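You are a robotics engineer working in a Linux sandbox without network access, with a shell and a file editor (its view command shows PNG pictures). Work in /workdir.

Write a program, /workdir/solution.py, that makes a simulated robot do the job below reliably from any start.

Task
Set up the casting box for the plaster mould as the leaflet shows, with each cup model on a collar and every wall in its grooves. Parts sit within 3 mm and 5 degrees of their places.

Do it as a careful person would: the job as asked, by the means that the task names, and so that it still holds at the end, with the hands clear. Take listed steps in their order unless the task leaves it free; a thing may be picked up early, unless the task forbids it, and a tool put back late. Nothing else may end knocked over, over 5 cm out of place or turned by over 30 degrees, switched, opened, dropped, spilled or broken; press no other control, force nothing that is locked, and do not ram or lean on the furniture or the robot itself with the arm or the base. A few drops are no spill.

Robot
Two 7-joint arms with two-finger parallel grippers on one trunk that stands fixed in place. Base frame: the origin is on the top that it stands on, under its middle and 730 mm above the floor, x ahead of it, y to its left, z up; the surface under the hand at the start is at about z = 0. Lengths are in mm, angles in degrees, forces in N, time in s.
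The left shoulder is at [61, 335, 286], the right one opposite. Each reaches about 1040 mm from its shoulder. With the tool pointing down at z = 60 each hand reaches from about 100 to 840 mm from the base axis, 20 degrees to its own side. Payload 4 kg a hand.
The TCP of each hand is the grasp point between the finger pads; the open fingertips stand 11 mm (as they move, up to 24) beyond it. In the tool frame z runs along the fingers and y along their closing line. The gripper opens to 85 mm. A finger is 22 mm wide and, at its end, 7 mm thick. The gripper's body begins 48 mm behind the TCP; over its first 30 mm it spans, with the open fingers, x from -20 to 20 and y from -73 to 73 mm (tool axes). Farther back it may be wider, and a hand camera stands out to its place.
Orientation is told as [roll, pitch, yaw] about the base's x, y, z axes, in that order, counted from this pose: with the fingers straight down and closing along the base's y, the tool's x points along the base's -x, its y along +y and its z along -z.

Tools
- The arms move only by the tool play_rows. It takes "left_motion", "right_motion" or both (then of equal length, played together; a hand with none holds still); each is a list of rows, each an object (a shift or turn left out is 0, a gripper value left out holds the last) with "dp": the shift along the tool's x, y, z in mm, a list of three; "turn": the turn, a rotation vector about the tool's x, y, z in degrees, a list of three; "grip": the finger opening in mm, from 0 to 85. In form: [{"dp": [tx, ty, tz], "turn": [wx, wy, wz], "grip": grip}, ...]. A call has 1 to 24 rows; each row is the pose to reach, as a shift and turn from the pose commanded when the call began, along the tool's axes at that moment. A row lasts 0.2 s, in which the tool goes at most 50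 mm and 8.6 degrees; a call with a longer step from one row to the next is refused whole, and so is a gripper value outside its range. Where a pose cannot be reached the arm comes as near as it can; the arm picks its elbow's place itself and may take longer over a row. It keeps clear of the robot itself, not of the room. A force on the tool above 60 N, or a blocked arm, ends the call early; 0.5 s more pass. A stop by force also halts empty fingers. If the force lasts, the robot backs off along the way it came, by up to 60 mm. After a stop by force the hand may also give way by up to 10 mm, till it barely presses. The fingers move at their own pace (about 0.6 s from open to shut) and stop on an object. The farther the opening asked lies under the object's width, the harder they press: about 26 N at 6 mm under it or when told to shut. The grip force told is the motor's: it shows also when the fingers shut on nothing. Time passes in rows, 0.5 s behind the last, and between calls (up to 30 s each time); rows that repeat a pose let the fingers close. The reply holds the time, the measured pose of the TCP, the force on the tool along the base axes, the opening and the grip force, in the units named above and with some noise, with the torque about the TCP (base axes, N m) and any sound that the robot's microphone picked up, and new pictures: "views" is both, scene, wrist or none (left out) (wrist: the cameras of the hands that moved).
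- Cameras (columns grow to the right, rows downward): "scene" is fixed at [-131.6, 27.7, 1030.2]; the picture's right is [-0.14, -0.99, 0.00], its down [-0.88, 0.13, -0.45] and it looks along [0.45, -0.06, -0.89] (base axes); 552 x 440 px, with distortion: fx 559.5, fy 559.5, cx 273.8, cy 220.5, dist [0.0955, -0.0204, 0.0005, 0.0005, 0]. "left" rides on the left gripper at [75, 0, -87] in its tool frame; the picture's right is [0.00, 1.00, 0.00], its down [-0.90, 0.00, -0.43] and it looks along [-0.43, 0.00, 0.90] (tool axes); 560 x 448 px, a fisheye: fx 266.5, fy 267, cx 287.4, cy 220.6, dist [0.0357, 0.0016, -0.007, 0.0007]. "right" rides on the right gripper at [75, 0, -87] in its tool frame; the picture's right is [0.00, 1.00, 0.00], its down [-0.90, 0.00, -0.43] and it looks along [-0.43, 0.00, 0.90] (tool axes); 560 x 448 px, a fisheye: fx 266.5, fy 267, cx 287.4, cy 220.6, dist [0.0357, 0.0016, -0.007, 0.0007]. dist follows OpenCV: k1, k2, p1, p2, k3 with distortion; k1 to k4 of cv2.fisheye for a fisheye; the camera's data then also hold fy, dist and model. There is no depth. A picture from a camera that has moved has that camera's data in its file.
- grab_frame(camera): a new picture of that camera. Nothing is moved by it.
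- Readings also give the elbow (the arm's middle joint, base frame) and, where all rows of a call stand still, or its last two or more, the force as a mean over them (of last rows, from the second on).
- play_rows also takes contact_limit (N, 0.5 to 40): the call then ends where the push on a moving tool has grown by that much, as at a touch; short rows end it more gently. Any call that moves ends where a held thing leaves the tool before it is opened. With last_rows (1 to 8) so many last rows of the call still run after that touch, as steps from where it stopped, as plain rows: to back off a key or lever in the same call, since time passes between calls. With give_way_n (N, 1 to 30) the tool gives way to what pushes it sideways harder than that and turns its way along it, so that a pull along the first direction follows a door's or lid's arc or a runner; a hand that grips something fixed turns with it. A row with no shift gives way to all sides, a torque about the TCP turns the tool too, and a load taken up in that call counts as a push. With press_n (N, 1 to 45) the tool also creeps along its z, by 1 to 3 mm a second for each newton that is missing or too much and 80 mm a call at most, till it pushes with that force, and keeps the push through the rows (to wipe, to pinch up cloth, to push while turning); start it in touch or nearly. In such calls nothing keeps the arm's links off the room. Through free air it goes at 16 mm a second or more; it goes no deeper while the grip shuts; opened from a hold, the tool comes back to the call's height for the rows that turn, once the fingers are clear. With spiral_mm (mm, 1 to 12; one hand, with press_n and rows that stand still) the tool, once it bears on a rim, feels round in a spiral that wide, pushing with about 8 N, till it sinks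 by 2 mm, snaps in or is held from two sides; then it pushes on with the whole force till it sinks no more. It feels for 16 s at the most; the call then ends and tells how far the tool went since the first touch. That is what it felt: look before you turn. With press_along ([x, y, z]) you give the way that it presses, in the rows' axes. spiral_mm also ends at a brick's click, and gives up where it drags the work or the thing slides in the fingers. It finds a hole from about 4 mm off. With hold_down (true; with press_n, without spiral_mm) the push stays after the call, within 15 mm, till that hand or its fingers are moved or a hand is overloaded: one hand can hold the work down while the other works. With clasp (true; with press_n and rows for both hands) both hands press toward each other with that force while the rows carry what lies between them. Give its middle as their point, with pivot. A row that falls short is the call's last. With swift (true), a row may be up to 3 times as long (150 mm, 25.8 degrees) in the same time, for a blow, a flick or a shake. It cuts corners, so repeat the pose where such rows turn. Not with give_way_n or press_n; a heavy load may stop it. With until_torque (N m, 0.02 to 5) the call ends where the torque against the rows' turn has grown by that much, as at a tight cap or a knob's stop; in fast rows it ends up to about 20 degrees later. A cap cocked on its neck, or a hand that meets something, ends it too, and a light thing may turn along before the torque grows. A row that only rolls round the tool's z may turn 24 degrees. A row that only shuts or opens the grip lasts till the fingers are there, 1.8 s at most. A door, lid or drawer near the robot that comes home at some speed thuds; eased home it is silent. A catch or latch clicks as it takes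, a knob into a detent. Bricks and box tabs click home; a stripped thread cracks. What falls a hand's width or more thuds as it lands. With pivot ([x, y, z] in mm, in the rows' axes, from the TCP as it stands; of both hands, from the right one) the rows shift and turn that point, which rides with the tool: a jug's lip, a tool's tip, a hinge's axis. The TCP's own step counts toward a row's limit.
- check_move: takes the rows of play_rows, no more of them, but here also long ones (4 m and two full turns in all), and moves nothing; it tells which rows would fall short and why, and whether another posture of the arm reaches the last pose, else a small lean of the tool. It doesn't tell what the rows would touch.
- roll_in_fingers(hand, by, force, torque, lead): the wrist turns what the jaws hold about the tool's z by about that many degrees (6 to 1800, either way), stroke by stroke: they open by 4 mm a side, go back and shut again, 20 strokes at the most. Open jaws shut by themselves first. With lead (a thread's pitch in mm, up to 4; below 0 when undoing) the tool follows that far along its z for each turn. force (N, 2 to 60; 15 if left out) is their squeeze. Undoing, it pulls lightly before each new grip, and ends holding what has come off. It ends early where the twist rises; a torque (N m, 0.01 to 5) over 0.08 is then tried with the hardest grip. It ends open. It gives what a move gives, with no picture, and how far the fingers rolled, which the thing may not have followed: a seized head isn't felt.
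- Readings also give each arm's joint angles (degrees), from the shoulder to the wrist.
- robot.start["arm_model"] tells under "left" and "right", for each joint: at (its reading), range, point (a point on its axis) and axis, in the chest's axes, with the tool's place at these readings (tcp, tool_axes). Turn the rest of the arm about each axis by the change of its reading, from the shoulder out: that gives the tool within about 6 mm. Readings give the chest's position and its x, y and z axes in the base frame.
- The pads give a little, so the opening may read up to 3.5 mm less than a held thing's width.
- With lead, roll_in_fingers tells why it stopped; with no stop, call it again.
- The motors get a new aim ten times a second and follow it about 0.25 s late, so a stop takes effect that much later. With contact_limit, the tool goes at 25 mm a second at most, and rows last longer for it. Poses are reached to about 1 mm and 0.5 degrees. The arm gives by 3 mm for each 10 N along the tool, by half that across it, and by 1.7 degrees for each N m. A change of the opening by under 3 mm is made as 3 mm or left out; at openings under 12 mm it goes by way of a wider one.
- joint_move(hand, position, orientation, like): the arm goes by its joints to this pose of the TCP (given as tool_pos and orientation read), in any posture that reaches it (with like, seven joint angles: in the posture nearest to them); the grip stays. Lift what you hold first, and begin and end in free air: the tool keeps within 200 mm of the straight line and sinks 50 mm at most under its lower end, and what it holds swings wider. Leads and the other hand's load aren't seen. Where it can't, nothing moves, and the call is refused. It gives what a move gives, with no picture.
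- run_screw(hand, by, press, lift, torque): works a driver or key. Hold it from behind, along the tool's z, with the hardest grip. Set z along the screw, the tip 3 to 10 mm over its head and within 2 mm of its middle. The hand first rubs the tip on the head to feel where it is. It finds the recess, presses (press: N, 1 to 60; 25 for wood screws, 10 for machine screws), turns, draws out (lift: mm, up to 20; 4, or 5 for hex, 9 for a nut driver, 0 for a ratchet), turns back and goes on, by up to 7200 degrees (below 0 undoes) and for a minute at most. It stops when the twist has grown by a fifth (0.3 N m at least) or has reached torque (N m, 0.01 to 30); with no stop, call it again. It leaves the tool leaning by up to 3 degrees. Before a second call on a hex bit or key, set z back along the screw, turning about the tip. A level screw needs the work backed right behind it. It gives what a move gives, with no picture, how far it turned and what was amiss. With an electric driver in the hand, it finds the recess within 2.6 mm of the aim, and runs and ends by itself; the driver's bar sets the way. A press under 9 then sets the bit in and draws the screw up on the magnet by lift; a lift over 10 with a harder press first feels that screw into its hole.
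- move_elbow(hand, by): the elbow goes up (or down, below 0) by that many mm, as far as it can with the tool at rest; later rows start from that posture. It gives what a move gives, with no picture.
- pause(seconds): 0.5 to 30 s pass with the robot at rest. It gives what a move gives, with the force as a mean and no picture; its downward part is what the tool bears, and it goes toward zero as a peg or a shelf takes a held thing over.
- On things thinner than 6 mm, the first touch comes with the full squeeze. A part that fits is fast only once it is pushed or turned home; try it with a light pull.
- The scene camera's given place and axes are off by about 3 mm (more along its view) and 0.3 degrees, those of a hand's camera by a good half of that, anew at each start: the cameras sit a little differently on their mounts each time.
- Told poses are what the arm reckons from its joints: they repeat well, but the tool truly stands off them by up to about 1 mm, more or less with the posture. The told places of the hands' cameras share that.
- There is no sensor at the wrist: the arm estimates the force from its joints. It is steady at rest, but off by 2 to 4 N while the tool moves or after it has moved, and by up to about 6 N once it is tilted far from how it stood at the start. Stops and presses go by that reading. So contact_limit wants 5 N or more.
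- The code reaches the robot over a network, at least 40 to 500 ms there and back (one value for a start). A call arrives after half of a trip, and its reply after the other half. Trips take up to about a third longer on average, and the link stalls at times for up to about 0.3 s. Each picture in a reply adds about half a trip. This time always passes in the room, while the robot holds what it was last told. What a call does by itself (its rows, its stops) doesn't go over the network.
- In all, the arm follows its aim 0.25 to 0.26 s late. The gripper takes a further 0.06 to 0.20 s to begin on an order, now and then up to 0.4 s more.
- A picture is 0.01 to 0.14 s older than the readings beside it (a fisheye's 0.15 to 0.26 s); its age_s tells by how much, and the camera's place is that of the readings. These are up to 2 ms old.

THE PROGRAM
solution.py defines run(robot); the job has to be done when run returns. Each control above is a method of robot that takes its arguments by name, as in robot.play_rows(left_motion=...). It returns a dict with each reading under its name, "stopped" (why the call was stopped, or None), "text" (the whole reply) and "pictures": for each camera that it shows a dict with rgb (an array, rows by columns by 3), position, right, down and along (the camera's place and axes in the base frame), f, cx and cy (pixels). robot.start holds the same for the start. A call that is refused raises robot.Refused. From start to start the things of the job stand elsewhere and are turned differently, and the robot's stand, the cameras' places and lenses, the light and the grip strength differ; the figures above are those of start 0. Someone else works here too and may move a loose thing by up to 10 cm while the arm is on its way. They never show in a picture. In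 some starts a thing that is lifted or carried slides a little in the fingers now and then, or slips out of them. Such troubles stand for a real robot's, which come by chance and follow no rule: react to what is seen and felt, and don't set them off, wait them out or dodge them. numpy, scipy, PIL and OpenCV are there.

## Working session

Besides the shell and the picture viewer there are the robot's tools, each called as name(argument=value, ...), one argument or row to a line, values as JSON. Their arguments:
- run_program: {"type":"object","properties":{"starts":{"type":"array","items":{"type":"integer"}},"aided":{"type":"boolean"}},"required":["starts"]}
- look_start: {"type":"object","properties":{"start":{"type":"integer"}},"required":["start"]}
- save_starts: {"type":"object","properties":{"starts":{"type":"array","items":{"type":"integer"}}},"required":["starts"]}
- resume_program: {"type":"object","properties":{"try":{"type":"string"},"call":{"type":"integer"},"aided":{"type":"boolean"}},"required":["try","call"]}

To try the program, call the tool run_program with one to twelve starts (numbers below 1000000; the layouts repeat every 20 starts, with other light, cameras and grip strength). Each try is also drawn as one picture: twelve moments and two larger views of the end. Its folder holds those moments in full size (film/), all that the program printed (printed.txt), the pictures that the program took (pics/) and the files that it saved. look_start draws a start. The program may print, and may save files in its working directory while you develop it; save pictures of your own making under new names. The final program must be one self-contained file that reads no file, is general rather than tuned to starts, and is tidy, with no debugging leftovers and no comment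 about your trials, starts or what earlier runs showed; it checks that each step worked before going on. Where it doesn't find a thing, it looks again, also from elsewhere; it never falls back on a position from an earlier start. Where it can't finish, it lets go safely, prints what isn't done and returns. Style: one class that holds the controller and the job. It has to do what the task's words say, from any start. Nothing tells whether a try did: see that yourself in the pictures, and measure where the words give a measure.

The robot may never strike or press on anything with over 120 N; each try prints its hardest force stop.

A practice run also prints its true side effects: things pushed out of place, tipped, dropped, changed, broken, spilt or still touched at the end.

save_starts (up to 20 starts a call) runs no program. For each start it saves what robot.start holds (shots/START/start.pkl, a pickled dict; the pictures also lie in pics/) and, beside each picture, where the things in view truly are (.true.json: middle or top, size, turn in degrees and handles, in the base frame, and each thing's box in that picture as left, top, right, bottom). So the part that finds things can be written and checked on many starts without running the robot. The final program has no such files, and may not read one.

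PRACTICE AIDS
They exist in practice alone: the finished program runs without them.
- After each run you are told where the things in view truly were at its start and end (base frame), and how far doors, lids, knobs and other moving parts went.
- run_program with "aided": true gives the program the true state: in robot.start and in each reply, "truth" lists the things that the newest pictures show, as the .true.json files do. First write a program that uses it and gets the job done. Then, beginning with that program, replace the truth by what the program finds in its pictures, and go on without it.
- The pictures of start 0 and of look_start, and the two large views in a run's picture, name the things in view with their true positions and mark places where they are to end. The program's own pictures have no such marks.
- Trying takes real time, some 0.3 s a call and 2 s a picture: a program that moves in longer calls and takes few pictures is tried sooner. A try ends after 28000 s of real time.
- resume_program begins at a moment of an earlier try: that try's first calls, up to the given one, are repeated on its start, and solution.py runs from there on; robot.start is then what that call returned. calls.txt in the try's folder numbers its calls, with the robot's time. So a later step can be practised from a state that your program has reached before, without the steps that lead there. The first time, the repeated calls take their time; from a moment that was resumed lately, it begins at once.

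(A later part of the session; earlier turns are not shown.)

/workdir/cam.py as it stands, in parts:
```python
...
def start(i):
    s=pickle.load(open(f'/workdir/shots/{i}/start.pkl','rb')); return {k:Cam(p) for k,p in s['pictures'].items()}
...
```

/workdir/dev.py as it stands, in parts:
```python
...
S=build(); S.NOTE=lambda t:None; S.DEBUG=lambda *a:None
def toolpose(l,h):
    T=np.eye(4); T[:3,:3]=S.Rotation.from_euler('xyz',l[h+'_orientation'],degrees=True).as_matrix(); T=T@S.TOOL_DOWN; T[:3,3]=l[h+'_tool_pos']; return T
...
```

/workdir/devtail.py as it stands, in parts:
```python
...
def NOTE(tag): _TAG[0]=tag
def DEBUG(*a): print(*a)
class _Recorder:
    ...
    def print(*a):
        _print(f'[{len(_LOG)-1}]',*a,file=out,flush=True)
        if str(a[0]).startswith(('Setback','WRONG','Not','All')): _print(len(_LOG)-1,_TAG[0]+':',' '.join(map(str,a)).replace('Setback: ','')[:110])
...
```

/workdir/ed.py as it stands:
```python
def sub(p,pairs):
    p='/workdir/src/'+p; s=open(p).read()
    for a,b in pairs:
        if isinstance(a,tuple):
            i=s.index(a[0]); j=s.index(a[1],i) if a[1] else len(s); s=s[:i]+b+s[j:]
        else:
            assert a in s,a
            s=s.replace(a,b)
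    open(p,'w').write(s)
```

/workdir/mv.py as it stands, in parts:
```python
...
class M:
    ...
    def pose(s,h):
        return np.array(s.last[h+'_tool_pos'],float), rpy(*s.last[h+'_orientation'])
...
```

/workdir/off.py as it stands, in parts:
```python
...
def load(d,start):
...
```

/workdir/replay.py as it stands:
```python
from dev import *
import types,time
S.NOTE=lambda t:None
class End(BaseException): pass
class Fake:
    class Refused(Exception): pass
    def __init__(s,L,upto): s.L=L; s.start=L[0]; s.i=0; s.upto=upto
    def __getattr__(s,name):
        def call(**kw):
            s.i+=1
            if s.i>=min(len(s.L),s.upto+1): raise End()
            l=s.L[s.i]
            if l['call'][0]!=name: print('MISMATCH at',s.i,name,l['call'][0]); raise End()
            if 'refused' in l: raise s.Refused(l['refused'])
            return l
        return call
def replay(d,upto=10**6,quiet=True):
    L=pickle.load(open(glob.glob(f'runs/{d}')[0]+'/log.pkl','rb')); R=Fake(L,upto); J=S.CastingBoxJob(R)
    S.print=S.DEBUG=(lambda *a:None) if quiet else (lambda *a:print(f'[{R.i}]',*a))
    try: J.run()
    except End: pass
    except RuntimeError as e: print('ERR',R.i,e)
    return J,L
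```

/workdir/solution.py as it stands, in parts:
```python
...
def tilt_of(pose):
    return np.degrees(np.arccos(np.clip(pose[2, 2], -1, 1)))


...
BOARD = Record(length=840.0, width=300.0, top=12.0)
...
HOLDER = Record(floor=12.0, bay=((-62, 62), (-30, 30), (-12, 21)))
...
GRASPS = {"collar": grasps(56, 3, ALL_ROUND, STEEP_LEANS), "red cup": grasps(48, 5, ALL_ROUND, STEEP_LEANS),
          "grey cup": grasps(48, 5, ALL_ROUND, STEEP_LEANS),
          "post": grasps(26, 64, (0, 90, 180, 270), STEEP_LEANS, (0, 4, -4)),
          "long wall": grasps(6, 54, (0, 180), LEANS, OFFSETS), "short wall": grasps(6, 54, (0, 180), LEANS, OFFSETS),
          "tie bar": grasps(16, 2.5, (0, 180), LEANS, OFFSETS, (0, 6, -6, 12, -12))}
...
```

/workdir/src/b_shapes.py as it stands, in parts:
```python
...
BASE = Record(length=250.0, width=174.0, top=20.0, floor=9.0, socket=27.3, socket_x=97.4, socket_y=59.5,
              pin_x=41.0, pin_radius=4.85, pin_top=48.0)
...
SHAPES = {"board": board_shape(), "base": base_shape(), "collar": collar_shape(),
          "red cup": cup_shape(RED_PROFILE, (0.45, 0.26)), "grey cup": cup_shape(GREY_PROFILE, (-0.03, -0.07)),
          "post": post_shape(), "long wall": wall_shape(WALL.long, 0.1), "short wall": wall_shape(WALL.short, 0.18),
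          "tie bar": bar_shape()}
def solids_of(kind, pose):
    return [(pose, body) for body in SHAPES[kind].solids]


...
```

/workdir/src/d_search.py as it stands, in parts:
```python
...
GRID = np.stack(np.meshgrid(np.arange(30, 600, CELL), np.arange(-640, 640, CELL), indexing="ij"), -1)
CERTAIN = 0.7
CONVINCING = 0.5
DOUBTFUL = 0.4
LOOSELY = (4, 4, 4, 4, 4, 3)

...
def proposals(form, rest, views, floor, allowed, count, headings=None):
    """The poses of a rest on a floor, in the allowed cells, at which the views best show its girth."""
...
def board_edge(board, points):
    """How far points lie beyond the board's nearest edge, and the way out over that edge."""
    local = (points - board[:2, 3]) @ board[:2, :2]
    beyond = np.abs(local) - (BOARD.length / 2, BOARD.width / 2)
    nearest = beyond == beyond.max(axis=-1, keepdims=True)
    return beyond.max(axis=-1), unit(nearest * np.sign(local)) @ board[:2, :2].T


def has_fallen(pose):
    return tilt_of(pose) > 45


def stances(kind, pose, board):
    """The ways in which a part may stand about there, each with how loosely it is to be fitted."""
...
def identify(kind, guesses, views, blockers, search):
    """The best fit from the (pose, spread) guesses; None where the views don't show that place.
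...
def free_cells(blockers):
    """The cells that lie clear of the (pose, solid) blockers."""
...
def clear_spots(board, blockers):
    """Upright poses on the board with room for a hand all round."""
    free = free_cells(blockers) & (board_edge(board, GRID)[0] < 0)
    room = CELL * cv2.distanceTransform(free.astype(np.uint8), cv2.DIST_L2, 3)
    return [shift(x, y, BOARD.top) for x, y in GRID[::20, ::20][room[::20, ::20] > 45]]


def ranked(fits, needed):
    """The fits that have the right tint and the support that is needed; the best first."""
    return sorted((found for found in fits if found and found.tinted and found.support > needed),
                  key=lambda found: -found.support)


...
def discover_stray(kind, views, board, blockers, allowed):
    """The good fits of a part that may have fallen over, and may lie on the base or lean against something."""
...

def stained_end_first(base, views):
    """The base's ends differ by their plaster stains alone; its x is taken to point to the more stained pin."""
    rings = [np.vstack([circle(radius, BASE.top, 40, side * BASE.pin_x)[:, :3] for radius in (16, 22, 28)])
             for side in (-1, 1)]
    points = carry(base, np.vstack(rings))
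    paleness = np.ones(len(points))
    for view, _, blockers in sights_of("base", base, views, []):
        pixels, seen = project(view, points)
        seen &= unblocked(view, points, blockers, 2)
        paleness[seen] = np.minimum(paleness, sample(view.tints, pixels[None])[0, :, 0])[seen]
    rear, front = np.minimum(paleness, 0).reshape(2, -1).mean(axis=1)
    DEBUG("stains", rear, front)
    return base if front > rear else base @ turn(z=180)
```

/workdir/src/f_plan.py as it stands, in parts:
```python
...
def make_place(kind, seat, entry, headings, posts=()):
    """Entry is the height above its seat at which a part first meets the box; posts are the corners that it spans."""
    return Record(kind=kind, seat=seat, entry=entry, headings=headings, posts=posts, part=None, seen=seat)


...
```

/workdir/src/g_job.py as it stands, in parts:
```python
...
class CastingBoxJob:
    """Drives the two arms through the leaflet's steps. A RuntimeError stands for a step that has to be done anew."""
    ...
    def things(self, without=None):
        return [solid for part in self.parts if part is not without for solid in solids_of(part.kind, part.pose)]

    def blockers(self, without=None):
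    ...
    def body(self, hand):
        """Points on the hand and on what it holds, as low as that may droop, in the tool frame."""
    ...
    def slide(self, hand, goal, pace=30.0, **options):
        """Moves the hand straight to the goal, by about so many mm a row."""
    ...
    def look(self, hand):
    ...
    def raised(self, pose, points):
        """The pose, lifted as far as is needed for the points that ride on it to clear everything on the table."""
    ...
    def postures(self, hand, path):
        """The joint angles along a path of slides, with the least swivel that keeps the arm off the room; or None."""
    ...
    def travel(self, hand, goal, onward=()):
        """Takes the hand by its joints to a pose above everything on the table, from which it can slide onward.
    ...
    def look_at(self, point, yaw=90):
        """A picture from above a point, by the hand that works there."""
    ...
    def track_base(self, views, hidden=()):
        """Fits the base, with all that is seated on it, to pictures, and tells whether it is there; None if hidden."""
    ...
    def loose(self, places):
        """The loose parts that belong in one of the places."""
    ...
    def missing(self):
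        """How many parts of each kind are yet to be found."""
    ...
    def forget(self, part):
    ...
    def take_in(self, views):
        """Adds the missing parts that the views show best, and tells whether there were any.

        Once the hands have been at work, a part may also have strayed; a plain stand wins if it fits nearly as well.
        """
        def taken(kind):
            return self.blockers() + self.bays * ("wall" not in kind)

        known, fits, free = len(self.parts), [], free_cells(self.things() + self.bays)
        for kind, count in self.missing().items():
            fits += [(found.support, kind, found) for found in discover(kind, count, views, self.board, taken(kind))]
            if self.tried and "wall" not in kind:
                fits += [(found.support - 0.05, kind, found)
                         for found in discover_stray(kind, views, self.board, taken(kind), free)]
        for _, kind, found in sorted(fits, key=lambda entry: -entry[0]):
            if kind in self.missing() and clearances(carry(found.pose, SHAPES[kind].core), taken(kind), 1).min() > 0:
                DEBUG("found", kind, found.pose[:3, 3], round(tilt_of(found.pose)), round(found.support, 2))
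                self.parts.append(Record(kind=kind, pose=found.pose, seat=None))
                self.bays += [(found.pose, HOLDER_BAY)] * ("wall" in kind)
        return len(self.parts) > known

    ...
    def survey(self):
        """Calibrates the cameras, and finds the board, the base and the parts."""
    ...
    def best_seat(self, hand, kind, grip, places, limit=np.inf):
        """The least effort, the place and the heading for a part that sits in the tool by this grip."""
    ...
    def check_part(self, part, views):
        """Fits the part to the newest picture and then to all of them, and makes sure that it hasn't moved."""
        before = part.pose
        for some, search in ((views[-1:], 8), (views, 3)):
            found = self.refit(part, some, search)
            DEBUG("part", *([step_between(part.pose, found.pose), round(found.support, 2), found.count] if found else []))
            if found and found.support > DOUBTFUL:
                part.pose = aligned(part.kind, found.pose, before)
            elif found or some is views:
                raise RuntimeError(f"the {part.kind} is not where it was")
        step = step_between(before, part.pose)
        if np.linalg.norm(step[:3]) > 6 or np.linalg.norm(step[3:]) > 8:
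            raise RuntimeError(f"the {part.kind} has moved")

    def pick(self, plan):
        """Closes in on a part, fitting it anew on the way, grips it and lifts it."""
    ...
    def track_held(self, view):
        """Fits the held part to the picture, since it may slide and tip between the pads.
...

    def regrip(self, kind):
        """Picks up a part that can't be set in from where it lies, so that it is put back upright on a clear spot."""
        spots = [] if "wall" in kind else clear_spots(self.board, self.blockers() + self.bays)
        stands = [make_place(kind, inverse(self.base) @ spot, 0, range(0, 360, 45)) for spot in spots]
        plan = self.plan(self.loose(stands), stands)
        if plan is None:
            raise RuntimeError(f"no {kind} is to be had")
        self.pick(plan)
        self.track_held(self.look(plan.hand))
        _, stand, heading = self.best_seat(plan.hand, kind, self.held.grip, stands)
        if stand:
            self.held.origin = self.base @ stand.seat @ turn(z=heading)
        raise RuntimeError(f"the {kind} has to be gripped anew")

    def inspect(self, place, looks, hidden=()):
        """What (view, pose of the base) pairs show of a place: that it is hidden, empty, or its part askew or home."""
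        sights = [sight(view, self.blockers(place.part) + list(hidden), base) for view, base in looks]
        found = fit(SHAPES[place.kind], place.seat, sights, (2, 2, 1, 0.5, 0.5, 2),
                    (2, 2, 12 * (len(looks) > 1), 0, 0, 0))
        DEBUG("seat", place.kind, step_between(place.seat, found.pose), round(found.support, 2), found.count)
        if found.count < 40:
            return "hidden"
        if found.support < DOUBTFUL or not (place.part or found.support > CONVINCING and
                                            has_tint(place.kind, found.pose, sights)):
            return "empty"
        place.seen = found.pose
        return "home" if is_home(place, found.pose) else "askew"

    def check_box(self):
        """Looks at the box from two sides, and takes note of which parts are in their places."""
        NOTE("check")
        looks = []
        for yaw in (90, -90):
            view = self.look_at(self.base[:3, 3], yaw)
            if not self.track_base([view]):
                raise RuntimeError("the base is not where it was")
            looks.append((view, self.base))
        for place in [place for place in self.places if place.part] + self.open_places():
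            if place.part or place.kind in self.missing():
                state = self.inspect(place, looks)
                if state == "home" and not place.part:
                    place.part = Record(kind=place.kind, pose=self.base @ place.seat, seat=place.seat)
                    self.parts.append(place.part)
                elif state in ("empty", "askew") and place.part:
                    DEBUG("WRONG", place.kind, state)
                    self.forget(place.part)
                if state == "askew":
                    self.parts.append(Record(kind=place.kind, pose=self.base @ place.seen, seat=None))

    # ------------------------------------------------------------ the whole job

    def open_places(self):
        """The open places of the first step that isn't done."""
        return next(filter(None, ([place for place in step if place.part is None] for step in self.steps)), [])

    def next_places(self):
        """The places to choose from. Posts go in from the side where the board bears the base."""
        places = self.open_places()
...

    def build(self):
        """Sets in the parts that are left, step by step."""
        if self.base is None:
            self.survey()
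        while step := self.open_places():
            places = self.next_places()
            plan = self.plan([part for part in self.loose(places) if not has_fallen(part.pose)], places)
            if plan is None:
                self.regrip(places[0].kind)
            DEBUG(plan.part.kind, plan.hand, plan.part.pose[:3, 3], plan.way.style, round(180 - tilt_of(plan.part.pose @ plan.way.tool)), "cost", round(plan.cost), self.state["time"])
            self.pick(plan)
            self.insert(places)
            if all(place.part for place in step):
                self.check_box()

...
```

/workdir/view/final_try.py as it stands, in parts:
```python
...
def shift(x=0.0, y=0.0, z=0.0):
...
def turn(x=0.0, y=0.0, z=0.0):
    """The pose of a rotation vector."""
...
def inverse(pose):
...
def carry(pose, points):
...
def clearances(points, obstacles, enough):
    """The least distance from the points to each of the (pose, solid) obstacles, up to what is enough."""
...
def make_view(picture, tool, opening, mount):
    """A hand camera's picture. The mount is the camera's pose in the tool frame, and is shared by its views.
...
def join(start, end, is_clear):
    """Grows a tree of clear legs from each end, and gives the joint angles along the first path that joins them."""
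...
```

```bash
cd /workdir && python - <<'EOF'
from ed import sub
sub('g_job.py',[
('''            elif found or some is views:
                raise''','''            elif found or some is views:
                self.forget(part)
                raise'''),
(('    def regrip(self, kind):','    def inspect('),
'''    def regrip(self, parts):
        """Picks up one of these parts, which can't be set in from where they lie, to stand it on a clear spot."""
        kind = parts[0].kind
        spots = [] if "wall" in kind else clear_spots(self.board, self.blockers() + self.bays)
        stands = [make_place(kind, inverse(self.base) @ spot, 0, range(0, 360, 45)) for spot in spots]
        plan = self.plan([part for part in parts if part.kind == kind], stands)
        if plan is None:
            raise RuntimeError(f"no {kind} is to be had")
        self.pick(plan)
        self.track_held(self.look(plan.hand))
        _, stand, heading = self.best_seat(plan.hand, kind, self.held.grip, stands)
        if stand:
            self.held.origin = self.base @ stand.seat @ turn(z=heading)
        raise RuntimeError(f"the {kind} has to be gripped anew")

'''),
(('    def check_box(self):','    # ------------------------------------------------------------ the whole job'),
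'''    def look_over(self, yaw):
        """A picture of the box, and the pose of the base in it."""
        view = self.look_at(self.base[:3, 3], yaw)
        if not self.track_base([view]):
            raise RuntimeError("the base is not where it was")
        return view, self.base

    def check_box(self):
        """Takes note of which parts are in their places, seen from two sides, or from four where one seems amiss."""
        NOTE("check")
        looks, filled = [self.look_over(yaw) for yaw in (90, -90)], [place for place in self.places if place.part]
        if not (amiss := [place for place in filled if self.inspect(place, looks) in ("empty", "askew")]):
            pass
        else:
            looks += [self.look_over(yaw) for yaw in (55, -55)]
        for place in amiss + self.open_places():
            if place.part or place.kind in self.missing():
                state = self.inspect(place, looks)
                if state == "home" and not place.part:
                    place.part = Record(kind=place.kind, pose=self.base @ place.seat, seat=place.seat)
                    self.parts.append(place.part)
                elif state in ("empty", "askew") and place.part:
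                    DEBUG("WRONG", place.kind, state)
                    self.forget(place.part)
                if state == "askew":
                    self.parts.append(Record(kind=place.kind, pose=self.base @ place.seen, seat=None))

'''),
('''        if not (amiss := [place for place in filled if self.inspect(place, looks) in ("empty", "askew")]):
            pass
        else:
''','''        amiss = [place for place in filled if self.inspect(place, looks) in ("empty", "askew")]
        if amiss:
            DEBUG("WRONG?", [place.kind for place in amiss])
'''),
('''    def build(self):''','''    def next_parts(self, places):
        """The parts to choose from. One that lies on the base is in the way of the others."""
        parts, base = self.loose(places), solids_of("base", self.base @ shift(z=BASE.top))[:1]
        if not parts:
            raise RuntimeError(f"no {places[0].kind} is to be seen")
        return [part for part in parts if clearances(carry(part.pose, SHAPES[part.kind].skin), base, 1) < 0] or parts

    def build(self):'''),
('''            plan = self.plan([part for part in self.loose(places) if not has_fallen(part.pose)], places)
            if plan is None:
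                self.regrip(places[0].kind)
''','''            parts = self.next_parts(places)
            plan = self.plan([part for part in parts if not has_fallen(part.pose)], places)
            if plan is None:
                self.regrip(parts)
'''),
])
EOF
cat > t44.py <<'EOF'
# false strays: all parts known, what does the stray search still come up with?
from replay import *
import random,sys
random.seed(int(sys.argv[1]))
ds=[d for d in sorted(glob.glob('runs/0[23]*/log.pkl')) if d[5:8] in ('026','028','029','031','033')]
random.shuffle(ds)
for d in ds[:9]:
    d=d[:-8]
    L=pickle.load(open(d+'/log.pkl','rb'))
    J=S.CastingBoxJob(types.SimpleNamespace(start=L[0],Refused=Exception))
    V=[]
    for l in L[1:]:
        for h,p in l.get('pictures',{}).items():
            if h=='scene': continue
            ll=l if h+'_orientation' in l else L[0]
            V.append(S.make_view(p,toolpose(ll,h),ll[h+'_grip_width'],J.mounts[h])); V[-1].tag=l['tag']
        if len(V)>=11: break
    del L
    it=iter(V); J.glance=lambda h:next(it); J.look_from=lambda *a:next(it); J.search=lambda s:None
    try: J.survey()
    except StopIteration: continue
    if J.missing(): print(d,'missing'); continue
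    free=S.free_cells(J.things()+J.bays); taken=J.blockers()+J.bays; out=[]
    for kind in ('collar','red cup','grey cup','post','tie bar'):
        i=random.randrange(2,10); vs=V[i:i+2] if random.random()<0.6 else V[2:]
        fits=[f for f in S.discover_stray(kind,vs,J.board,taken,free) if S.clearances(S.carry(f.pose,S.SHAPES[kind].core),taken,1).min()>0]
        out.append(f"{kind}[{len(vs)}] "+(f"{fits[0].support:.2f} n{fits[0].count} {fits[0].pose[:3,3].round()}" if fits else '-'))
    print(d[5:],' | '.join(out),flush=True)
EOF
(OMP_NUM_THREADS=1 timeout 560 python t44.py 1 > o1.txt 2>&1 &  OMP_NUM_THREADS=1 timeout 560 python t44.py 2 > o2.txt 2>&1; wait); cat o1.txt o2.txt | cut -c1-260
```

```text
033_start256 collar[2] - | red cup[9] - | grey cup[9] 0.69 n286 [ 566. -157.   33.] | post[9] 0.75 n120 [516. 491.  13.] | tie bar[9] -
031_start125 collar[2] 0.45 n133 [ 278. -305.   48.] | red cup[2] 0.65 n94 [463. -35.  48.] | grey cup[9] 0.64 n468 [549. -66.  25.] | post[9] 0.68 n598 [544. -37.  23.] | tie bar[9] -
028_start7 collar[2] - | red cup[2] - | grey cup[9] 0.65 n289 [ 563. -165.   31.] | post[2] 0.55 n229 [ 217. -217.   73.] | tie bar[2] -
028_start3 collar[9] 0.32 n258 [ 371. -446.   50.] | red cup[2] 0.56 n56 [ 435. -177.   51.] | grey cup[2] 0.61 n116 [533.   5.  67.] | post[2] 0.42 n87 [ 450. -282.   27.] | tie bar[2] 0.84 n121 [408.  30.  28.]
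026_start63 collar[9] 0.32 n325 [ 360. -451.   64.] | red cup[9] 0.36 n266 [ 449. -141.    6.] | grey cup[2] 0.68 n86 [552. -20.  16.] | post[2] 0.69 n91 [429. 231.  36.] | tie bar[2] 0.80 n116 [ 409. -144.   28.]
031_start209 collar[2] 0.94 n41 [ 266. -145.   41.] | red cup[9] 0.27 n407 [412. 183.  45.] | grey cup[9] 0.66 n316 [ 561. -144.   31.] | post[9] 0.53 n509 [ 575. -159.   45.] | tie bar[9] -
031_start126 collar[2] 0.33 n259 [ 363. -284.   42.] | red cup[2] - | grey cup[9] 0.58 n469 [501. -48.  17.] | post[9] 0.51 n696 [489. -81.  -3.] | tie bar[2] -
029_start18 collar[2] - | red cup[9] 0.35 n393 [416. -43.   6.] | grey cup[9] - | post[2] 0.56 n131 [ 491. -155.   41.] | tie bar[2] -
```

```bash
cd /workdir && python - <<'EOF'
from ed import sub
sub('d_search.py',[
(('def ranked(fits, needed):','def stained_end_first'),
'''def ranked(fits, support, count=0):
    """The fits that have the right tint, and more than this support from this many points; the best first."""
    good = [found for found in fits if found and found.tinted and found.support > support and found.count > count]
    return sorted(good, key=lambda found: -found.support)


def vacant_cells(board, blockers):
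    """The free cells on this side of the board's far edge; the leaflet's pictures lie beyond it."""
    return free_cells(blockers) & (GRID[..., 0] < board[0, 3] + BOARD.width / 2)


def discover(kind, count, views, board, blockers):
    """The good fits of a kind of part that the views show standing upright beside the blockers."""
    form, beyond, is_wall = SHAPES[kind], board_edge(board, GRID)[0], "wall" in kind
    floors, vacant = [(BOARD.top + HOLDER.floor * is_wall, beyond < 15)], vacant_cells(board, blockers)
    if kind != "base" and not is_wall:
        floors.append((0.0, beyond >= 15))
    poses = [pose for floor, cells in floors
             for pose in proposals(form, form.upright, views, floor, vacant & cells, count + (8 if is_wall else 3))]
    return ranked((identify(kind, stances(kind, pose, board), views, blockers, 6) for pose in poses), CONVINCING)


def tipped(form, pose):
    """The pose and its neighbours, tipped every way about the part's middle, each to be fitted loosely."""
    middle = shift(*carry(pose, form.middle))
    return [(middle @ turn(x, y) @ inverse(middle) @ pose, LOOSELY) for x, y in product((0, -15, 15), repeat=2)]


def discover_stray(kind, views, board, blockers, cells):
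    """The sure fits of a part that may have fallen over, and may lie on the base or lean against something.

    More of its outline has to show than one picture holds, since that would leave its distance open.
    """
    def refined(fits, guesses):
        return [identify(kind, guesses(found.pose), views, blockers, 4) for found in fits]

    form = SHAPES[kind]
    rests, floors = filter(None, (form.upright, form.fallen)), np.linspace(0, BOARD.top + BASE.top, 4)
    fits = [identify(kind, [(pose, LOOSELY)], views, blockers, 6) for rest, floor in product(rests, floors)
            for pose in proposals(form, rest, views, floor, cells, 2)]
    for keep in (4, 2):
        fits = refined(ranked(fits, 0, TWO_OUTLINES)[:keep], lambda pose: tipped(form, pose))
    fits = refined(ranked(fits, DOUBTFUL), lambda pose: stances(kind, pose, board))
    DEBUG("stray", kind, [(carry(f.pose, form.middle).round(), round(tilt_of(f.pose)), round(f.support, 2), f.count) for f in fits if f])
    return ranked(fits, CERTAIN, TWO_OUTLINES)


'''),
('LOOSELY = (','TWO_OUTLINES = 140\nLOOSELY = ('),
])
sub('g_job.py',[
('''        known, fits, free = len(self.parts), [], free_cells(self.things() + self.bays)''','''        known, fits, vacant = len(self.parts), [], vacant_cells(self.board, self.things() + self.bays)'''),
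('''taken(kind), free)]''','''taken(kind), vacant)]'''),
])
EOF
cat > probe_stray.py <<'EOF'


def run(robot):
    job = CastingBoxJob(robot)
    rng = np.random.default_rng(int(abs(robot.start["right_tool_pos"][0]) * 1000 + robot.start["pictures"]["left"]["rgb"].sum()) % 2 ** 31)
    real_insert, budget = job.insert, Counter(__BUDGET__)
    dropped = set()

    def insert(places):
        held = job.held
        key = sum(place.part is None for place in job.places)
        if budget[held.kind] > 0 and key not in dropped:
            budget[held.kind] -= 1
            dropped.add(key)
            for _ in range(20):
                spot = carry(job.base, (rng.uniform(-150, 150), rng.uniform(-110, 110), 0))
                goal = job.raised(shift(*spot[:2] - job.aims[held.hand][:2, 3]) @ job.aims[held.hand], job.body(held.hand))
                if spot[0] > 190 and job.postures(held.hand, [goal]):
                    job.travel(held.hand, goal)
                    break
            print("All let go:", held.kind, "over", carry(inverse(job.base), spot).round()[:2])
            job.slide(held.hand, job.aims[held.hand], grip=GRASPS[held.kind].width + 6)
        return real_insert(places)

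    job.insert = insert
    job.steps = job.steps[:__STEPS__]
    global MOST_SETBACKS
    MOST_SETBACKS = 4
    job.run()
EOF
cat > mks.sh <<'EOF'
#!/bin/bash
# ./mks.sh '{"collar":2}' 3   -> drop fixture build
cd /workdir; (cat src/*.py; sed "s/__BUDGET__/$1/; s/__STEPS__/$2/" probe_stray.py; cat devtail.py) > solution.py; python -c "import ast;ast.parse(open('solution.py').read())" && wc -l solution.py
EOF
chmod +x mks.sh; ./mks.sh '{"collar":2,"red cup":1,"grey cup":1,"post":3}' 3
```

```text
1770 solution.py
```

run_program(
  starts=[1,2,5,9],
)

```text
start 1: the program ran to its end; ended at 628 s after 177 calls; force stops 0; side effects: none; picture: runs/040_start1/film.png
truly, at the start (base frame, mm): casting base middle [246.0, -15.0, 35.0], turned -17.0 degrees; model collar middle [271.0, -202.0, 19.0], turned -84.0 degrees; cup model middle [175.0, -371.0, 26.0], turned -54.0 degrees; model collar middle [282.0, -292.0, 19.0], turned -151.0 degrees; cup model middle [418.0, -416.0, 32.0], turned 40.0 degrees; corner post middle [350.0, -230.0, 68.0], turned -98.0 degrees; corner post middle [350.0, -315.0, 68.0], turned -93.0 degrees; corner post middle [435.0, -230.0, 68.0], turned 2.0 degrees; corner post middle [435.0, -315.0, 68.0], turned 7.0 degrees; long wall middle [435.0, 255.0, 66.0], turned -90.0 degrees; long wall middle [375.0, 255.0, 66.0], turned -90.0 degrees; short wall middle [315.0, 255.0, 66.0], turned -90.0 degrees; short wall middle [255.0, 255.0, 66.0], turned -90.0 degrees; tie bar middle [465.0, 75.0, 19.0], turned -92.0 degrees; tie bar middle [478.0, -117.0, 19.0], turned -93.0 degrees; wall holder middle [345.0, 255.0, 28.0], turned -90.0 degrees
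truly, at the end (base frame, mm): casting base middle [246.0, -15.0, 35.0], turned -17.0 degrees; model collar middle [285.0, -27.0, 38.0], turned -23.0 degrees; cup model middle [50.0, -85.0, 23.0], turned 154.0 degrees; model collar middle [206.0, -3.0, 37.0], turned 102.0 degrees; cup model middle [284.0, -27.0, 65.0], turned -71.0 degrees; corner post middle [350.0, -230.0, 68.0], turned -98.0 degrees; corner post middle [350.0, -315.0, 68.0], turned -93.0 degrees; corner post middle [435.0, -230.0, 68.0], turned 2.0 degrees; corner post middle [435.0, -315.0, 68.0], turned 7.0 degrees; long wall middle [435.0, 255.0, 66.0], turned -90.0 degrees; long wall middle [375.0, 255.0, 66.0], turned -90.0 degrees; short wall middle [315.0, 255.0, 66.0], turned -90.0 degrees; short wall middle [255.0, 255.0, 66.0], turned -90.0 degrees; tie bar middle [465.0, 75.0, 19.0], turned -92.0 degrees; tie bar middle [478.0, -117.0, 19.0], turned -93.0 degrees; blue t-shirt middle [328.0, -626.0, 32.0], its own corners (two of the hem, then the upper outer ends) [[249.0, -630.0, 1.0], [321.0, -622.0, 1.0], [377.0, -724.0, 1.0], [273.0, -549.0, 1.0]], the middle of its top edge [412.0, -648.0, 5.0], 20% lying open
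35 grip collar: All let go: collar over [-70.  62.]
36 grip collar: the collar has slipped out of the fingers.
75 grip collar: All let go: collar over [ 75. -54.]
76 grip collar: the collar has slipped out of the fingers.
119 grip grey cup: All let go: grey cup over [ 60. -30.]
120 grip grey cup: the grey cup has slipped out of the fingers.
157 grip red cup: All let go: red cup over [ 31. -20.]
158 grip red cup: the red cup has slipped out of the fingers.
163 search: no red cup is to be had.
167 search: no red cup is to be had.
171 search: no red cup is to be had.
175 search: no red cup is to be had.
177 search: Not done: red cup, post, post, post, post, long wall, long wall, short wall, short wall, tie bar, tie bar.
real 621 cpu 186 calls 178 pics 63

start 2: the program ran to its end; ended at 1901 s after 302 calls; force stops 0; side effects: none; picture: runs/040_start2/film.png
truly, at the start (base frame, mm): casting base middle [320.0, 65.0, 36.0], turned -90.0 degrees; model collar middle [260.0, -130.0, 19.0], turned -90.0 degrees; cup model middle [230.0, -336.0, 38.0], turned 0.0 degrees; model collar middle [202.0, -214.0, 17.0], turned -155.0 degrees; cup model middle [323.0, -311.0, 32.0], turned -18.0 degrees; corner post middle [350.0, -130.0, 68.0], turned -98.0 degrees; corner post middle [350.0, -215.0, 68.0], turned -93.0 degrees; corner post middle [435.0, -130.0, 68.0], turned 2.0 degrees; corner post middle [435.0, -215.0, 68.0], turned 7.0 degrees; long wall middle [435.0, 355.0, 66.0], turned -90.0 degrees; long wall middle [375.0, 355.0, 66.0], turned -90.0 degrees; short wall middle [315.0, 355.0, 66.0], turned -90.0 degrees; short wall middle [255.0, 355.0, 66.0], turned -90.0 degrees; tie bar middle [465.0, 175.0, 19.0], turned -92.0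 degrees; tie bar middle [486.0, -87.0, 19.0], turned -99.0 degrees; wall holder middle [345.0, 355.0, 28.0], turned -90.0 degrees
truly, at the end (base frame, mm): casting base middle [320.0, 65.0, 36.0], turned -90.0 degrees; model collar middle [320.0, 106.0, 39.0], turned -144.0 degrees; cup model middle [320.0, 106.0, 72.0], turned 105.0 degrees; model collar middle [320.0, 23.0, 39.0], turned -125.0 degrees; cup model middle [191.0, 290.0, 21.0], turned -88.0 degrees; corner post middle [350.0, -130.0, 68.0], turned -98.0 degrees; corner post middle [350.0, -215.0, 68.0], turned -93.0 degrees; corner post middle [435.0, -130.0, 68.0], turned 2.0 degrees; corner post middle [435.0, -215.0, 68.0], turned 7.0 degrees; long wall middle [435.0, 355.0, 66.0], turned -90.0 degrees; long wall middle [375.0, 355.0, 66.0], turned -90.0 degrees; short wall middle [315.0, 355.0, 66.0], turned -90.0 degrees; short wall middle [255.0, 355.0, 66.0], turned -90.0 degrees; tie bar middle [465.0, 175.0, 19.0], turned -92.0 degrees; tie bar middle [486.0, -87.0, 19.0], turned -99.0 degrees; blue t-shirt middle [328.0, -526.0, 32.0], its own corners (two of the hem, then the upper outer ends) [[249.0, -530.0, 1.0], [321.0, -522.0, 1.0], [377.0, -624.0, 1.0], [273.0, -449.0, 1.0]], the middle of its top edge [412.0, -548.0, 5.0], 20% lying open
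36 grip collar: All let go: collar over [-45. -89.]
37 grip collar: the collar has slipped out of the fingers.
76 grip collar: All let go: collar over [-21.  56.]
77 grip collar: the collar has slipped out of the fingers.
119 grip grey cup: All let go: grey cup over [21. -8.]
120 grip grey cup: the grey cup has slipped out of the fingers.
151 approach grey cup: a grey cup is not where it was.
189 check: no grey cup is to be seen.
220 approach grey cup: the grey cup is not where it was.
261 check: no grey cup is to be seen.
299 approach grey cup: the grey cup is not where it was.
302 approach grey cup: Not done: grey cup, post, post, post, post, long wall, long wall, short wall, short wall, tie bar, tie bar.
real 2036 cpu 1042 calls 303 pics 104

start 5: the program ran to its end; ended at 1506 s after 416 calls; force stops 0; side effects: mould post was dropped, not set down; mould model grey was dropped, not set down; mould model brown was dropped, not set down; picture: runs/040_start5/film.png
truly, at the start (base frame, mm): casting base middle [304.0, 57.0, 36.0], turned 103.0 degrees; model collar middle [286.0, -170.0, 19.0], turned 176.0 degrees; cup model middle [177.0, -349.0, 26.0], turned 144.0 degrees; model collar middle [276.0, -263.0, 19.0], turned -58.0 degrees; cup model middle [395.0, -367.0, 32.0], turned -56.0 degrees; corner post middle [350.0, -180.0, 68.0], turned -98.0 degrees; corner post middle [350.0, -265.0, 68.0], turned -93.0 degrees; corner post middle [435.0, -180.0, 68.0], turned 2.0 degrees; corner post middle [435.0, -265.0, 68.0], turned 7.0 degrees; long wall middle [435.0, 305.0, 66.0], turned -90.0 degrees; long wall middle [375.0, 305.0, 66.0], turned -90.0 degrees; short wall middle [315.0, 305.0, 66.0], turned -90.0 degrees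; short wall middle [255.0, 305.0, 66.0], turned -90.0 degrees; tie bar middle [486.0, 110.0, 19.0], turned -79.0 degrees; tie bar middle [465.0, -55.0, 19.0], turned -88.0 degrees; wall holder middle [345.0, 305.0, 28.0], turned -90.0 degrees
truly, at the end (base frame, mm): casting base middle [304.0, 57.0, 36.0], turned 103.0 degrees; model collar middle [313.0, 17.0, 39.0], turned 82.0 degrees; cup model middle [313.0, 17.0, 72.0], turned -13.0 degrees; model collar middle [295.0, 97.0, 39.0], turned 164.0 degrees; cup model middle [294.0, 97.0, 66.0], turned -85.0 degrees; corner post middle [341.0, 165.0, 77.0], turned -167.0 degrees; corner post middle [471.0, 109.0, 25.0], turned -140.0 degrees; corner post middle [267.0, -52.0, 77.0], turned 13.0 degrees; corner post middle [384.0, -25.0, 77.0], turned 103.0 degrees; long wall middle [435.0, 305.0, 66.0], turned -90.0 degrees; long wall middle [375.0, 302.0, 66.0], turned -90.0 degrees; short wall middle [315.0, 305.0, 66.0], turned -90.0 degrees; short wall middle [255.0, 305.0, 66.0], turned -90.0 degrees; tie bar middle [518.0, 118.0, 13.0], turned -90.0 degrees; tie bar middle [465.0, -56.0, 19.0], turned -88.0 degrees; blue t-shirt middle [328.0, -576.0, 32.0], its own corners (two of the hem, then the upper outer ends) [[249.0, -580.0, 1.0], [321.0, -572.0, 1.0], [377.0, -674.0, 1.0], [273.0, -499.0, 1.0]], the middle of its top edge [412.0, -598.0, 5.0], 20% lying open
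36 grip collar: All let go: collar over [-55. -21.]
37 grip collar: the collar has slipped out of the fingers.
73 grip collar: All let go: collar over [-42.  18.]
74 grip collar: the collar has slipped out of the fingers.
115 grip grey cup: All let go: grey cup over [11. 79.]
116 grip grey cup: the grey cup has slipped out of the fingers.
160 grip red cup: All let go: red cup over [ 24. -51.]
161 grip red cup: the red cup has slipped out of the fingers.
177 grip red cup: the red cup has to be gripped anew.
233 grip post: All let go: post over [ 130. -100.]
234 grip post: the post has slipped out of the fingers.
282 grip post: All let go: post over [105.  82.]
283 grip post: the post has slipped out of the fingers.
324 approach post: the post has moved.
340 grip post: All let go: post over [-89.  72.]
341 grip post: the post has slipped out of the fingers.
359 grip post: the post has to be gripped anew.
398 release post: no post is to be had.
402 search: no post is to be had.
406 search: no post is to be had.
410 search: no post is to be had.
414 search: no post is to be had.
416 search: Not done: post, long wall, long wall, short wall, short wall, tie bar, tie bar.
real 1552 cpu 603 calls 417 pics 137

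start 9: the program ran to its end; ended at 1291 s after 340 calls; force stops 0; side effects: mould post was dropped, not set down; mould post was dropped, not set down; mould model brown was dropped, not set down; mould model grey was dropped, not set down; picture: runs/040_start9/film.png
truly, at the start (base frame, mm): casting base middle [253.0, 37.0, 36.0], turned 115.0 degrees; model collar middle [260.0, -180.0, 19.0], turned -90.0 degrees; cup model middle [170.0, -386.0, 26.0], turned -120.0 degrees; model collar middle [216.0, -257.0, 19.0], turned 19.0 degrees; cup model middle [325.0, -377.0, 32.0], turned -166.0 degrees; corner post middle [350.0, -180.0, 68.0], turned -98.0 degrees; corner post middle [350.0, -265.0, 68.0], turned -93.0 degrees; corner post middle [435.0, -180.0, 68.0], turned 2.0 degrees; corner post middle [435.0, -265.0, 68.0], turned 7.0 degrees; long wall middle [435.0, 305.0, 66.0], turned -90.0 degrees; long wall middle [375.0, 305.0, 66.0], turned -90.0 degrees; short wall middle [315.0, 305.0, 66.0], turned -90.0 degrees; short wall middle [255.0, 305.0, 66.0], turned -90.0 degrees; tie bar middle [465.0, 125.0, 19.0], turned -92.0 degrees; tie bar middle [465.0, -55.0, 19.0], turned -88.0 degrees; wall holder middle [345.0, 305.0, 28.0], turned -90.0 degrees
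truly, at the end (base frame, mm): casting base middle [253.0, 37.0, 36.0], turned 115.0 degrees; model collar middle [236.0, 74.0, 39.0], turned -173.0 degrees; cup model middle [271.0, 0.0, 72.0], turned -65.0 degrees; model collar middle [270.0, 0.0, 39.0], turned 65.0 degrees; cup model middle [236.0, 73.0, 66.0], turned 84.0 degrees; corner post middle [349.0, -26.0, 77.0], turned 115.0 degrees; corner post middle [265.0, 151.0, 77.0], turned -155.0 degrees; corner post middle [507.0, -31.0, 25.0], turned 4.0 degrees; corner post middle [259.0, -126.0, 37.0], turned -9.0 degrees; long wall middle [435.0, 305.0, 66.0], turned -90.0 degrees; long wall middle [375.0, 305.0, 66.0], turned -90.0 degrees; short wall middle [315.0, 305.0, 66.0], turned -90.0 degrees; short wall middle [255.0, 305.0, 66.0], turned -90.0 degrees; tie bar middle [465.0, 125.0, 19.0], turned -92.0 degrees; tie bar middle [464.0, -51.0, 19.0], turned -89.0 degrees; blue t-shirt middle [328.0, -576.0, 32.0], its own corners (two of the hem, then the upper outer ends) [[249.0, -580.0, 1.0], [321.0, -572.0, 1.0], [377.0, -674.0, 1.0], [273.0, -499.0, 1.0]], the middle of its top edge [412.0, -598.0, 5.0], 20% lying open
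37 grip collar: All let go: collar over [-22.  -7.]
38 grip collar: the collar has slipped out of the fingers.
74 grip collar: All let go: collar over [-69.  46.]
75 grip collar: the collar has slipped out of the fingers.
116 grip grey cup: All let go: grey cup over [-27.  76.]
117 grip grey cup: the grey cup has slipped out of the fingers.
156 grip red cup: All let go: red cup over [ 84. -62.]
157 grip red cup: the red cup has slipped out of the fingers.
196 approach post: the post has moved.
212 grip post: All let go: post over [ 4. 40.]
213 grip post: the post has slipped out of the fingers.
278 grip post: All let go: post over [-61.  14.]
279 grip post: the post has slipped out of the fingers.
308 approach post: the post has moved.
324 grip post: All let go: post over [-120.  -97.]
325 grip post: the post has slipped out of the fingers.
330 search: no post is to be had.
334 search: no post is to be had.
338 search: no post is to be had.
340 search: Not done: post, post, long wall, long wall, short wall, short wall, tie bar, tie bar.
real 1361 cpu 535 calls 341 pics 115
```

```bash
cd /workdir && for s in 2 5 9; do echo "== $s"; grep -E "stray|found|gone|other|Setback|\] part" runs/040_start$s/log.txt | awk -F'[][]' -v lo=$( [ $s = 2 ] && echo 119 || ([ $s = 5 ] && echo 280 || echo 210) ) '$2>=lo' | sed 's/array(//g; s/np.float64//g' | cut -c1-150 | head -42; done; python - <<'EOF'
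import cv2,numpy as np
ims=[cv2.imread(f'/workdir/runs/040_start{s}/film.png')[600:1000,60:580] for s in (2,5,9)]
cv2.imwrite('/workdir/view/a.png',np.hstack(ims))
EOF
```

```text
== 2
[120] Setback: the grey cup has slipped out of the fingers.
[125] stray grey cup [([254., -27.,  30.]), 108, (0.66), 116), ([77.,  6., 60.]), 131, (0.51), 237)]
[125] found grey cup [196.7  290.36   8.19] 23 0.59
[129] part [ 0.48 -0.24  0.12 -0.    0.02  0.  ] 0.88 132
[129] part [-0.06 -0.07 -0.05 -0.   -0.01  0.  ] 0.87 264
[131] part [ 0.14 -0.25 -0.1  -0.02  0.03  0.  ] 0.89 132
[131] part [-0.17  0.13 -0.04 -0.02 -0.04  0.  ] 0.87 396
[151] other grey cup [196.7  290.36   8.19] 0.4 113
[151] Setback: a grey cup is not where it was.
[158] gone grey cup [196.7  290.36   8.19] 0.35 226
[158] stray grey cup [([188., 289.,  34.]), 23, (0.49), 202), ([184., 288.,  28.]), 71, (0.47), 246)]
[164] stray grey cup [([253., 165.,  20.]), 95, (0.59), 84), ([188., 289.,  34.]), 23, (0.5), 265)]
[166] stray grey cup [([251., 162.,  11.]), 96, (0.69), 71), ([184., 288.,  26.]), 75, (0.47), 444)]
[168] stray grey cup [([184., 288.,  26.]), 75, (0.47), 444), ([184., 288.,  26.]), 74, (0.47), 444)]
[173] stray grey cup [([184., 288.,  26.]), 75, (0.47), 444), ([184., 288.,  26.]), 74, (0.47), 444)]
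[178] stray grey cup [([184., 288.,  26.]), 75, (0.47), 444), ([184., 288.,  26.]), 74, (0.47), 444)]
[183] stray grey cup [([184., 288.,  26.]), 75, (0.47), 444), ([184., 288.,  26.]), 74, (0.47), 444)]
[185] stray grey cup [([184., 288.,  26.]), 75, (0.47), 444), ([184., 288.,  26.]), 74, (0.47), 444)]
[187] stray grey cup [([184., 288.,  26.]), 75, (0.47), 444), ([184., 288.,  26.]), 74, (0.47), 444)]
[189] stray grey cup [([184., 288.,  26.]), 75, (0.47), 444), ([184., 288.,  26.]), 74, (0.47), 444)]
[189] Setback: no grey cup is to be seen.
[193] stray grey cup [([ 234., -333.,   18.]), 109, (0.54), 259), ([ 246., -330.,   51.]), 109, (0.5), 259)]
[200] stray grey cup []
[202] stray grey cup []
[204] stray grey cup []
[206] stray grey cup [([258., -40.,  33.]), 91, (0.57), 152), ([258., -40.,  33.]), 91, (0.57), 152)]
[211] stray grey cup [([65.,  1., -5.]), 130, (0.46), 357), ([70., -1., 20.]), 0, (0.37), 343)]
[211] found grey cup [197.41 289.53   7.57] 22 0.52
[220] part [  5.    -2.32   0.92  -0.42 -12.21  -0.31] 0.38 113
[220] Setback: the grey cup is not where it was.
[229] stray grey cup [([189., 289.,  36.]), 24, (0.5), 201), ([189., 289.,  36.]), 24, (0.48), 201)]
[235] stray grey cup [([183., 294.,  26.]), 18, (0.39), 343)]
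[237] stray grey cup [([189., 289.,  32.]), 26, (0.51), 321), ([183., 294.,  27.]), 14, (0.4), 416)]
[239] stray grey cup [([183., 294.,  26.]), 10, (0.46), 451), ([188., 289.,  37.]), 10, (0.49), 432)]
[245] stray grey cup [([183., 294.,  26.]), 10, (0.46), 451), ([188., 289.,  37.]), 10, (0.49), 432)]
[250] stray grey cup [([183., 294.,  26.]), 10, (0.46), 451), ([183., 294.,  26.]), 10, (0.46), 452)]
[255] stray grey cup [([183., 294.,  26.]), 10, (0.46), 451), ([183., 294.,  26.]), 10, (0.46), 452)]
[257] stray grey cup [([183., 294.,  26.]), 10, (0.46), 451), ([183., 294.,  26.]), 10, (0.46), 452)]
[259] stray grey cup [([183., 294.,  26.]), 10, (0.46), 451), ([183., 294.,  26.]), 10, (0.46), 452)]
[261] stray grey cup [([183., 294.,  26.]), 10, (0.46), 451), ([183., 294.,  26.]), 10, (0.46), 452)]
[261] Setback: no grey cup is to be seen.
[265] stray grey cup [([ 231., -330.,   10.]), 109, (0.53), 258), ([ 244., -323.,   47.]), 109, (0.48), 259)]
== 5
[283] Setback: the post has slipped out of the fingers.
[288] stray post [([230., 243.,  34.]), 123, (0.65), 243), ([229., 241.,  32.]), 121, (0.65), 244)]
[297] stray post [([204., 137.,  79.]), 0, (0.85), 549), ([505., 140.,  -0.]), 94, (0.45), 204)]
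[297] found post [203.94 136.64  30.71] 0 0.85
[301] part [-0.19 -0.33  0.92 -0.14 -0.23 -0.27] 0.85 172
[301] part [-0.01 -0.    0.07  0.   -0.01 -0.1 ] 0.85 344
[303] part [-0.12  0.02 -0.51  0.03 -0.21 -0.06] 0.83 167
[303] part [ 0.36 -0.01 -0.73 -0.01  0.33  0.01] 0.82 511
[324] part [-0.88 -1.03  0.03  0.05  0.01 89.95] 0.8 177
[324] part [ 0.02 -0.08  0.07  0.04 -0.03 -0.17] 0.8 355
[324] Setback: the post has moved.
[334] part [ 0.36  0.16 -0.12  0.01  0.03 -0.24] 0.77 177
[334] part [-0.07  0.03 -0.09 -0.    0.01 -0.03] 0.79 354
[336] part [-0.21 -0.04  0.14  0.01 -0.06 -0.03] 0.8 173
[336] part [ 0.23  0.02  0.27 -0.01  0.01 -0.04] 0.78 527
[341] Setback: the post has slipped out of the fingers.
[346] stray post [([ 302., -101.,   37.]), 101, (0.78), 230), ([ 304., -102.,   37.]), 79, (0.68), 404)]
[346] found post [264.74 -71.72  46.1 ] 101 0.78
[353] part [  0.27   2.87   0.52   3.05   2.43 -88.12] 0.9 179
[353] part [ -0.13   0.13   0.02   0.08  -0.11 -89.47] 0.87 330
[355] part [ 0.36 -1.2  -0.19 -2.06 -0.05  0.43] 0.82 102
[355] part [-0.23  0.9   0.22  1.6   0.    0.11] 0.82 431
[359] Setback: the post has to be gripped anew.
[378] stray post [([ 270., -322.,   59.]), 0, (0.81), 436), ([ 270., -321.,   59.]), 0, (0.81), 436)]
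[378] found post [ 269.57 -321.53   10.95] 0 0.81
[382] part [ 0.24 -0.04 -0.05  0.    0.02 -0.27] 0.85 174
[382] part [-0.07  0.08 -0.01  0.    0.01  0.01] 0.84 349
[384] part [-0.13 -0.13  0.23  0.02  0.01  0.07] 0.83 170
[384] part [ 0.28  0.08  0.15  0.    0.04 -0.09] 0.83 519
[398] Setback: no post is to be had.
[402] Setback: no post is to be had.
[406] Setback: no post is to be had.
[410] Setback: no post is to be had.
[414] Setback: no post is to be had.
== 9
[213] Setback: the post has slipped out of the fingers.
[218] stray post [([510., 114.,  44.]), 93, (0.62), 346), ([512., 114.,  42.]), 91, (0.62), 356)]
[227] stray post [([ 498., -107.,   45.]), 90, (0.6), 241), ([ 495., -118.,   29.]), 86, (0.48), 222)]
[232] stray post [([ 500., -107.,   44.]), 91, (0.56), 335), ([ 496., -118.,   28.]), 87, (0.46), 280)]
[237] stray post [([ 500., -107.,   44.]), 91, (0.56), 335), ([ 496., -118.,   28.]), 87, (0.46), 280)]
[242] stray post [([ 510., -112.,   34.]), 118, (0.49), 444), ([ 511., -113.,   34.]), 116, (0.49), 444)]
[244] stray post [([ 486., -118.,   44.]), 102, (0.43), 426)]
[247] stray post []
[247] found post [ 74.06 394.08   0.02] 0 0.64
[252] part [-0.04 -0.14  0.01  0.02 -0.08 -0.28] 0.86 172
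[252] part [ 0.09  0.15  0.04  0.03 -0.04 -0.03] 0.83 345
[254] part [-0.39  0.3   0.48  0.02  0.1   0.13] 0.86 167
[254] part [-0.03 -0.11  0.09  0.01 -0.01 -0.05] 0.83 512
[272] part [ 0.12 -0.51  0.04  0.04 -0.    0.1 ] 0.79 177
[272] part [-0.08 -0.15  0.05  0.03 -0.02  0.1 ] 0.76 354
[274] part [ 0.23  0.18  0.09  0.04 -0.04 -0.07] 0.88 171
[274] part [-0.03 -0.07  0.2   0.03 -0.02  0.03] 0.79 525
[279] Setback: the post has slipped out of the fingers.
[284] stray post [([216.,  24.,  80.]), 0, (0.85), 312), ([ 262., -117.,   39.]), 105, (0.73), 276)]
[284] found post [216.51  24.67  31.79] 0 0.85
[288] part [-0.09 -0.34  0.78 -0.13 -0.29 -0.34] 0.83 172
[288] part [-0.01 -0.03 -0.14 -0.02  0.06 -0.04] 0.84 344
[290] part [-0.06 -0.02 -0.09  0.01  0.13  0.06] 0.83 158
[290] part [-0.05  0.    0.13 -0.01 -0.06 -0.03] 0.84 511
[308] part [ -0.84  -0.47  -0.    -0.04   0.01 -89.6 ] 0.88 174
[308] part [-0.05 -0.14  0.02 -0.01 -0.02  0.12] 0.87 348
[308] Setback: the post has moved.
[318] part [-0.34 -0.45  0.07 -0.01  0.01 -0.07] 0.85 177
[318] part [-0.05  0.1   0.09 -0.01 -0.   -0.13] 0.84 354
[320] part [ 0.09 -0.16 -0.07 -0.07 -0.03  0.03] 0.88 175
[320] part [ 0.    0.    0.09 -0.03 -0.01 -0.02] 0.86 529
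[325] Setback: the post has slipped out of the fingers.
[330] stray post [([ 261., -117.,   39.]), 104, (0.82), 178), ([506., -37.,  26.]), 90, (0.72), 356)]
[330] found post [270.01 -71.24  51.02] 104 0.82
[330] Setback: no post is to be had.
[334] Setback: no post is to be had.
[338] Setback: no post is to be had.
```

```bash
cd /workdir && python - <<'EOF'
from dev import *
ims=[]
for d,cs in (('040_start2',(151,220)),('040_start5',(412,414)),('040_start9',(336,338))):
    L=pickle.load(open(f'runs/{d}/log.pkl','rb'))
    for c in cs:
        while not L[c].get('pictures'): c-=1
        for h,p in L[c]['pictures'].items():
            im=np.ascontiguousarray(p['rgb']).copy(); cv2.putText(im,f'{d[4:]} {c}',(90,20),0,0.6,(255,255,0),2); ims.append(im)
    del L
cv2.imwrite('view/b.png',np.vstack([np.hstack(ims[0::2]),np.hstack(ims[1::2])])[...,::-1])
EOF
```

```text
(no output)
```

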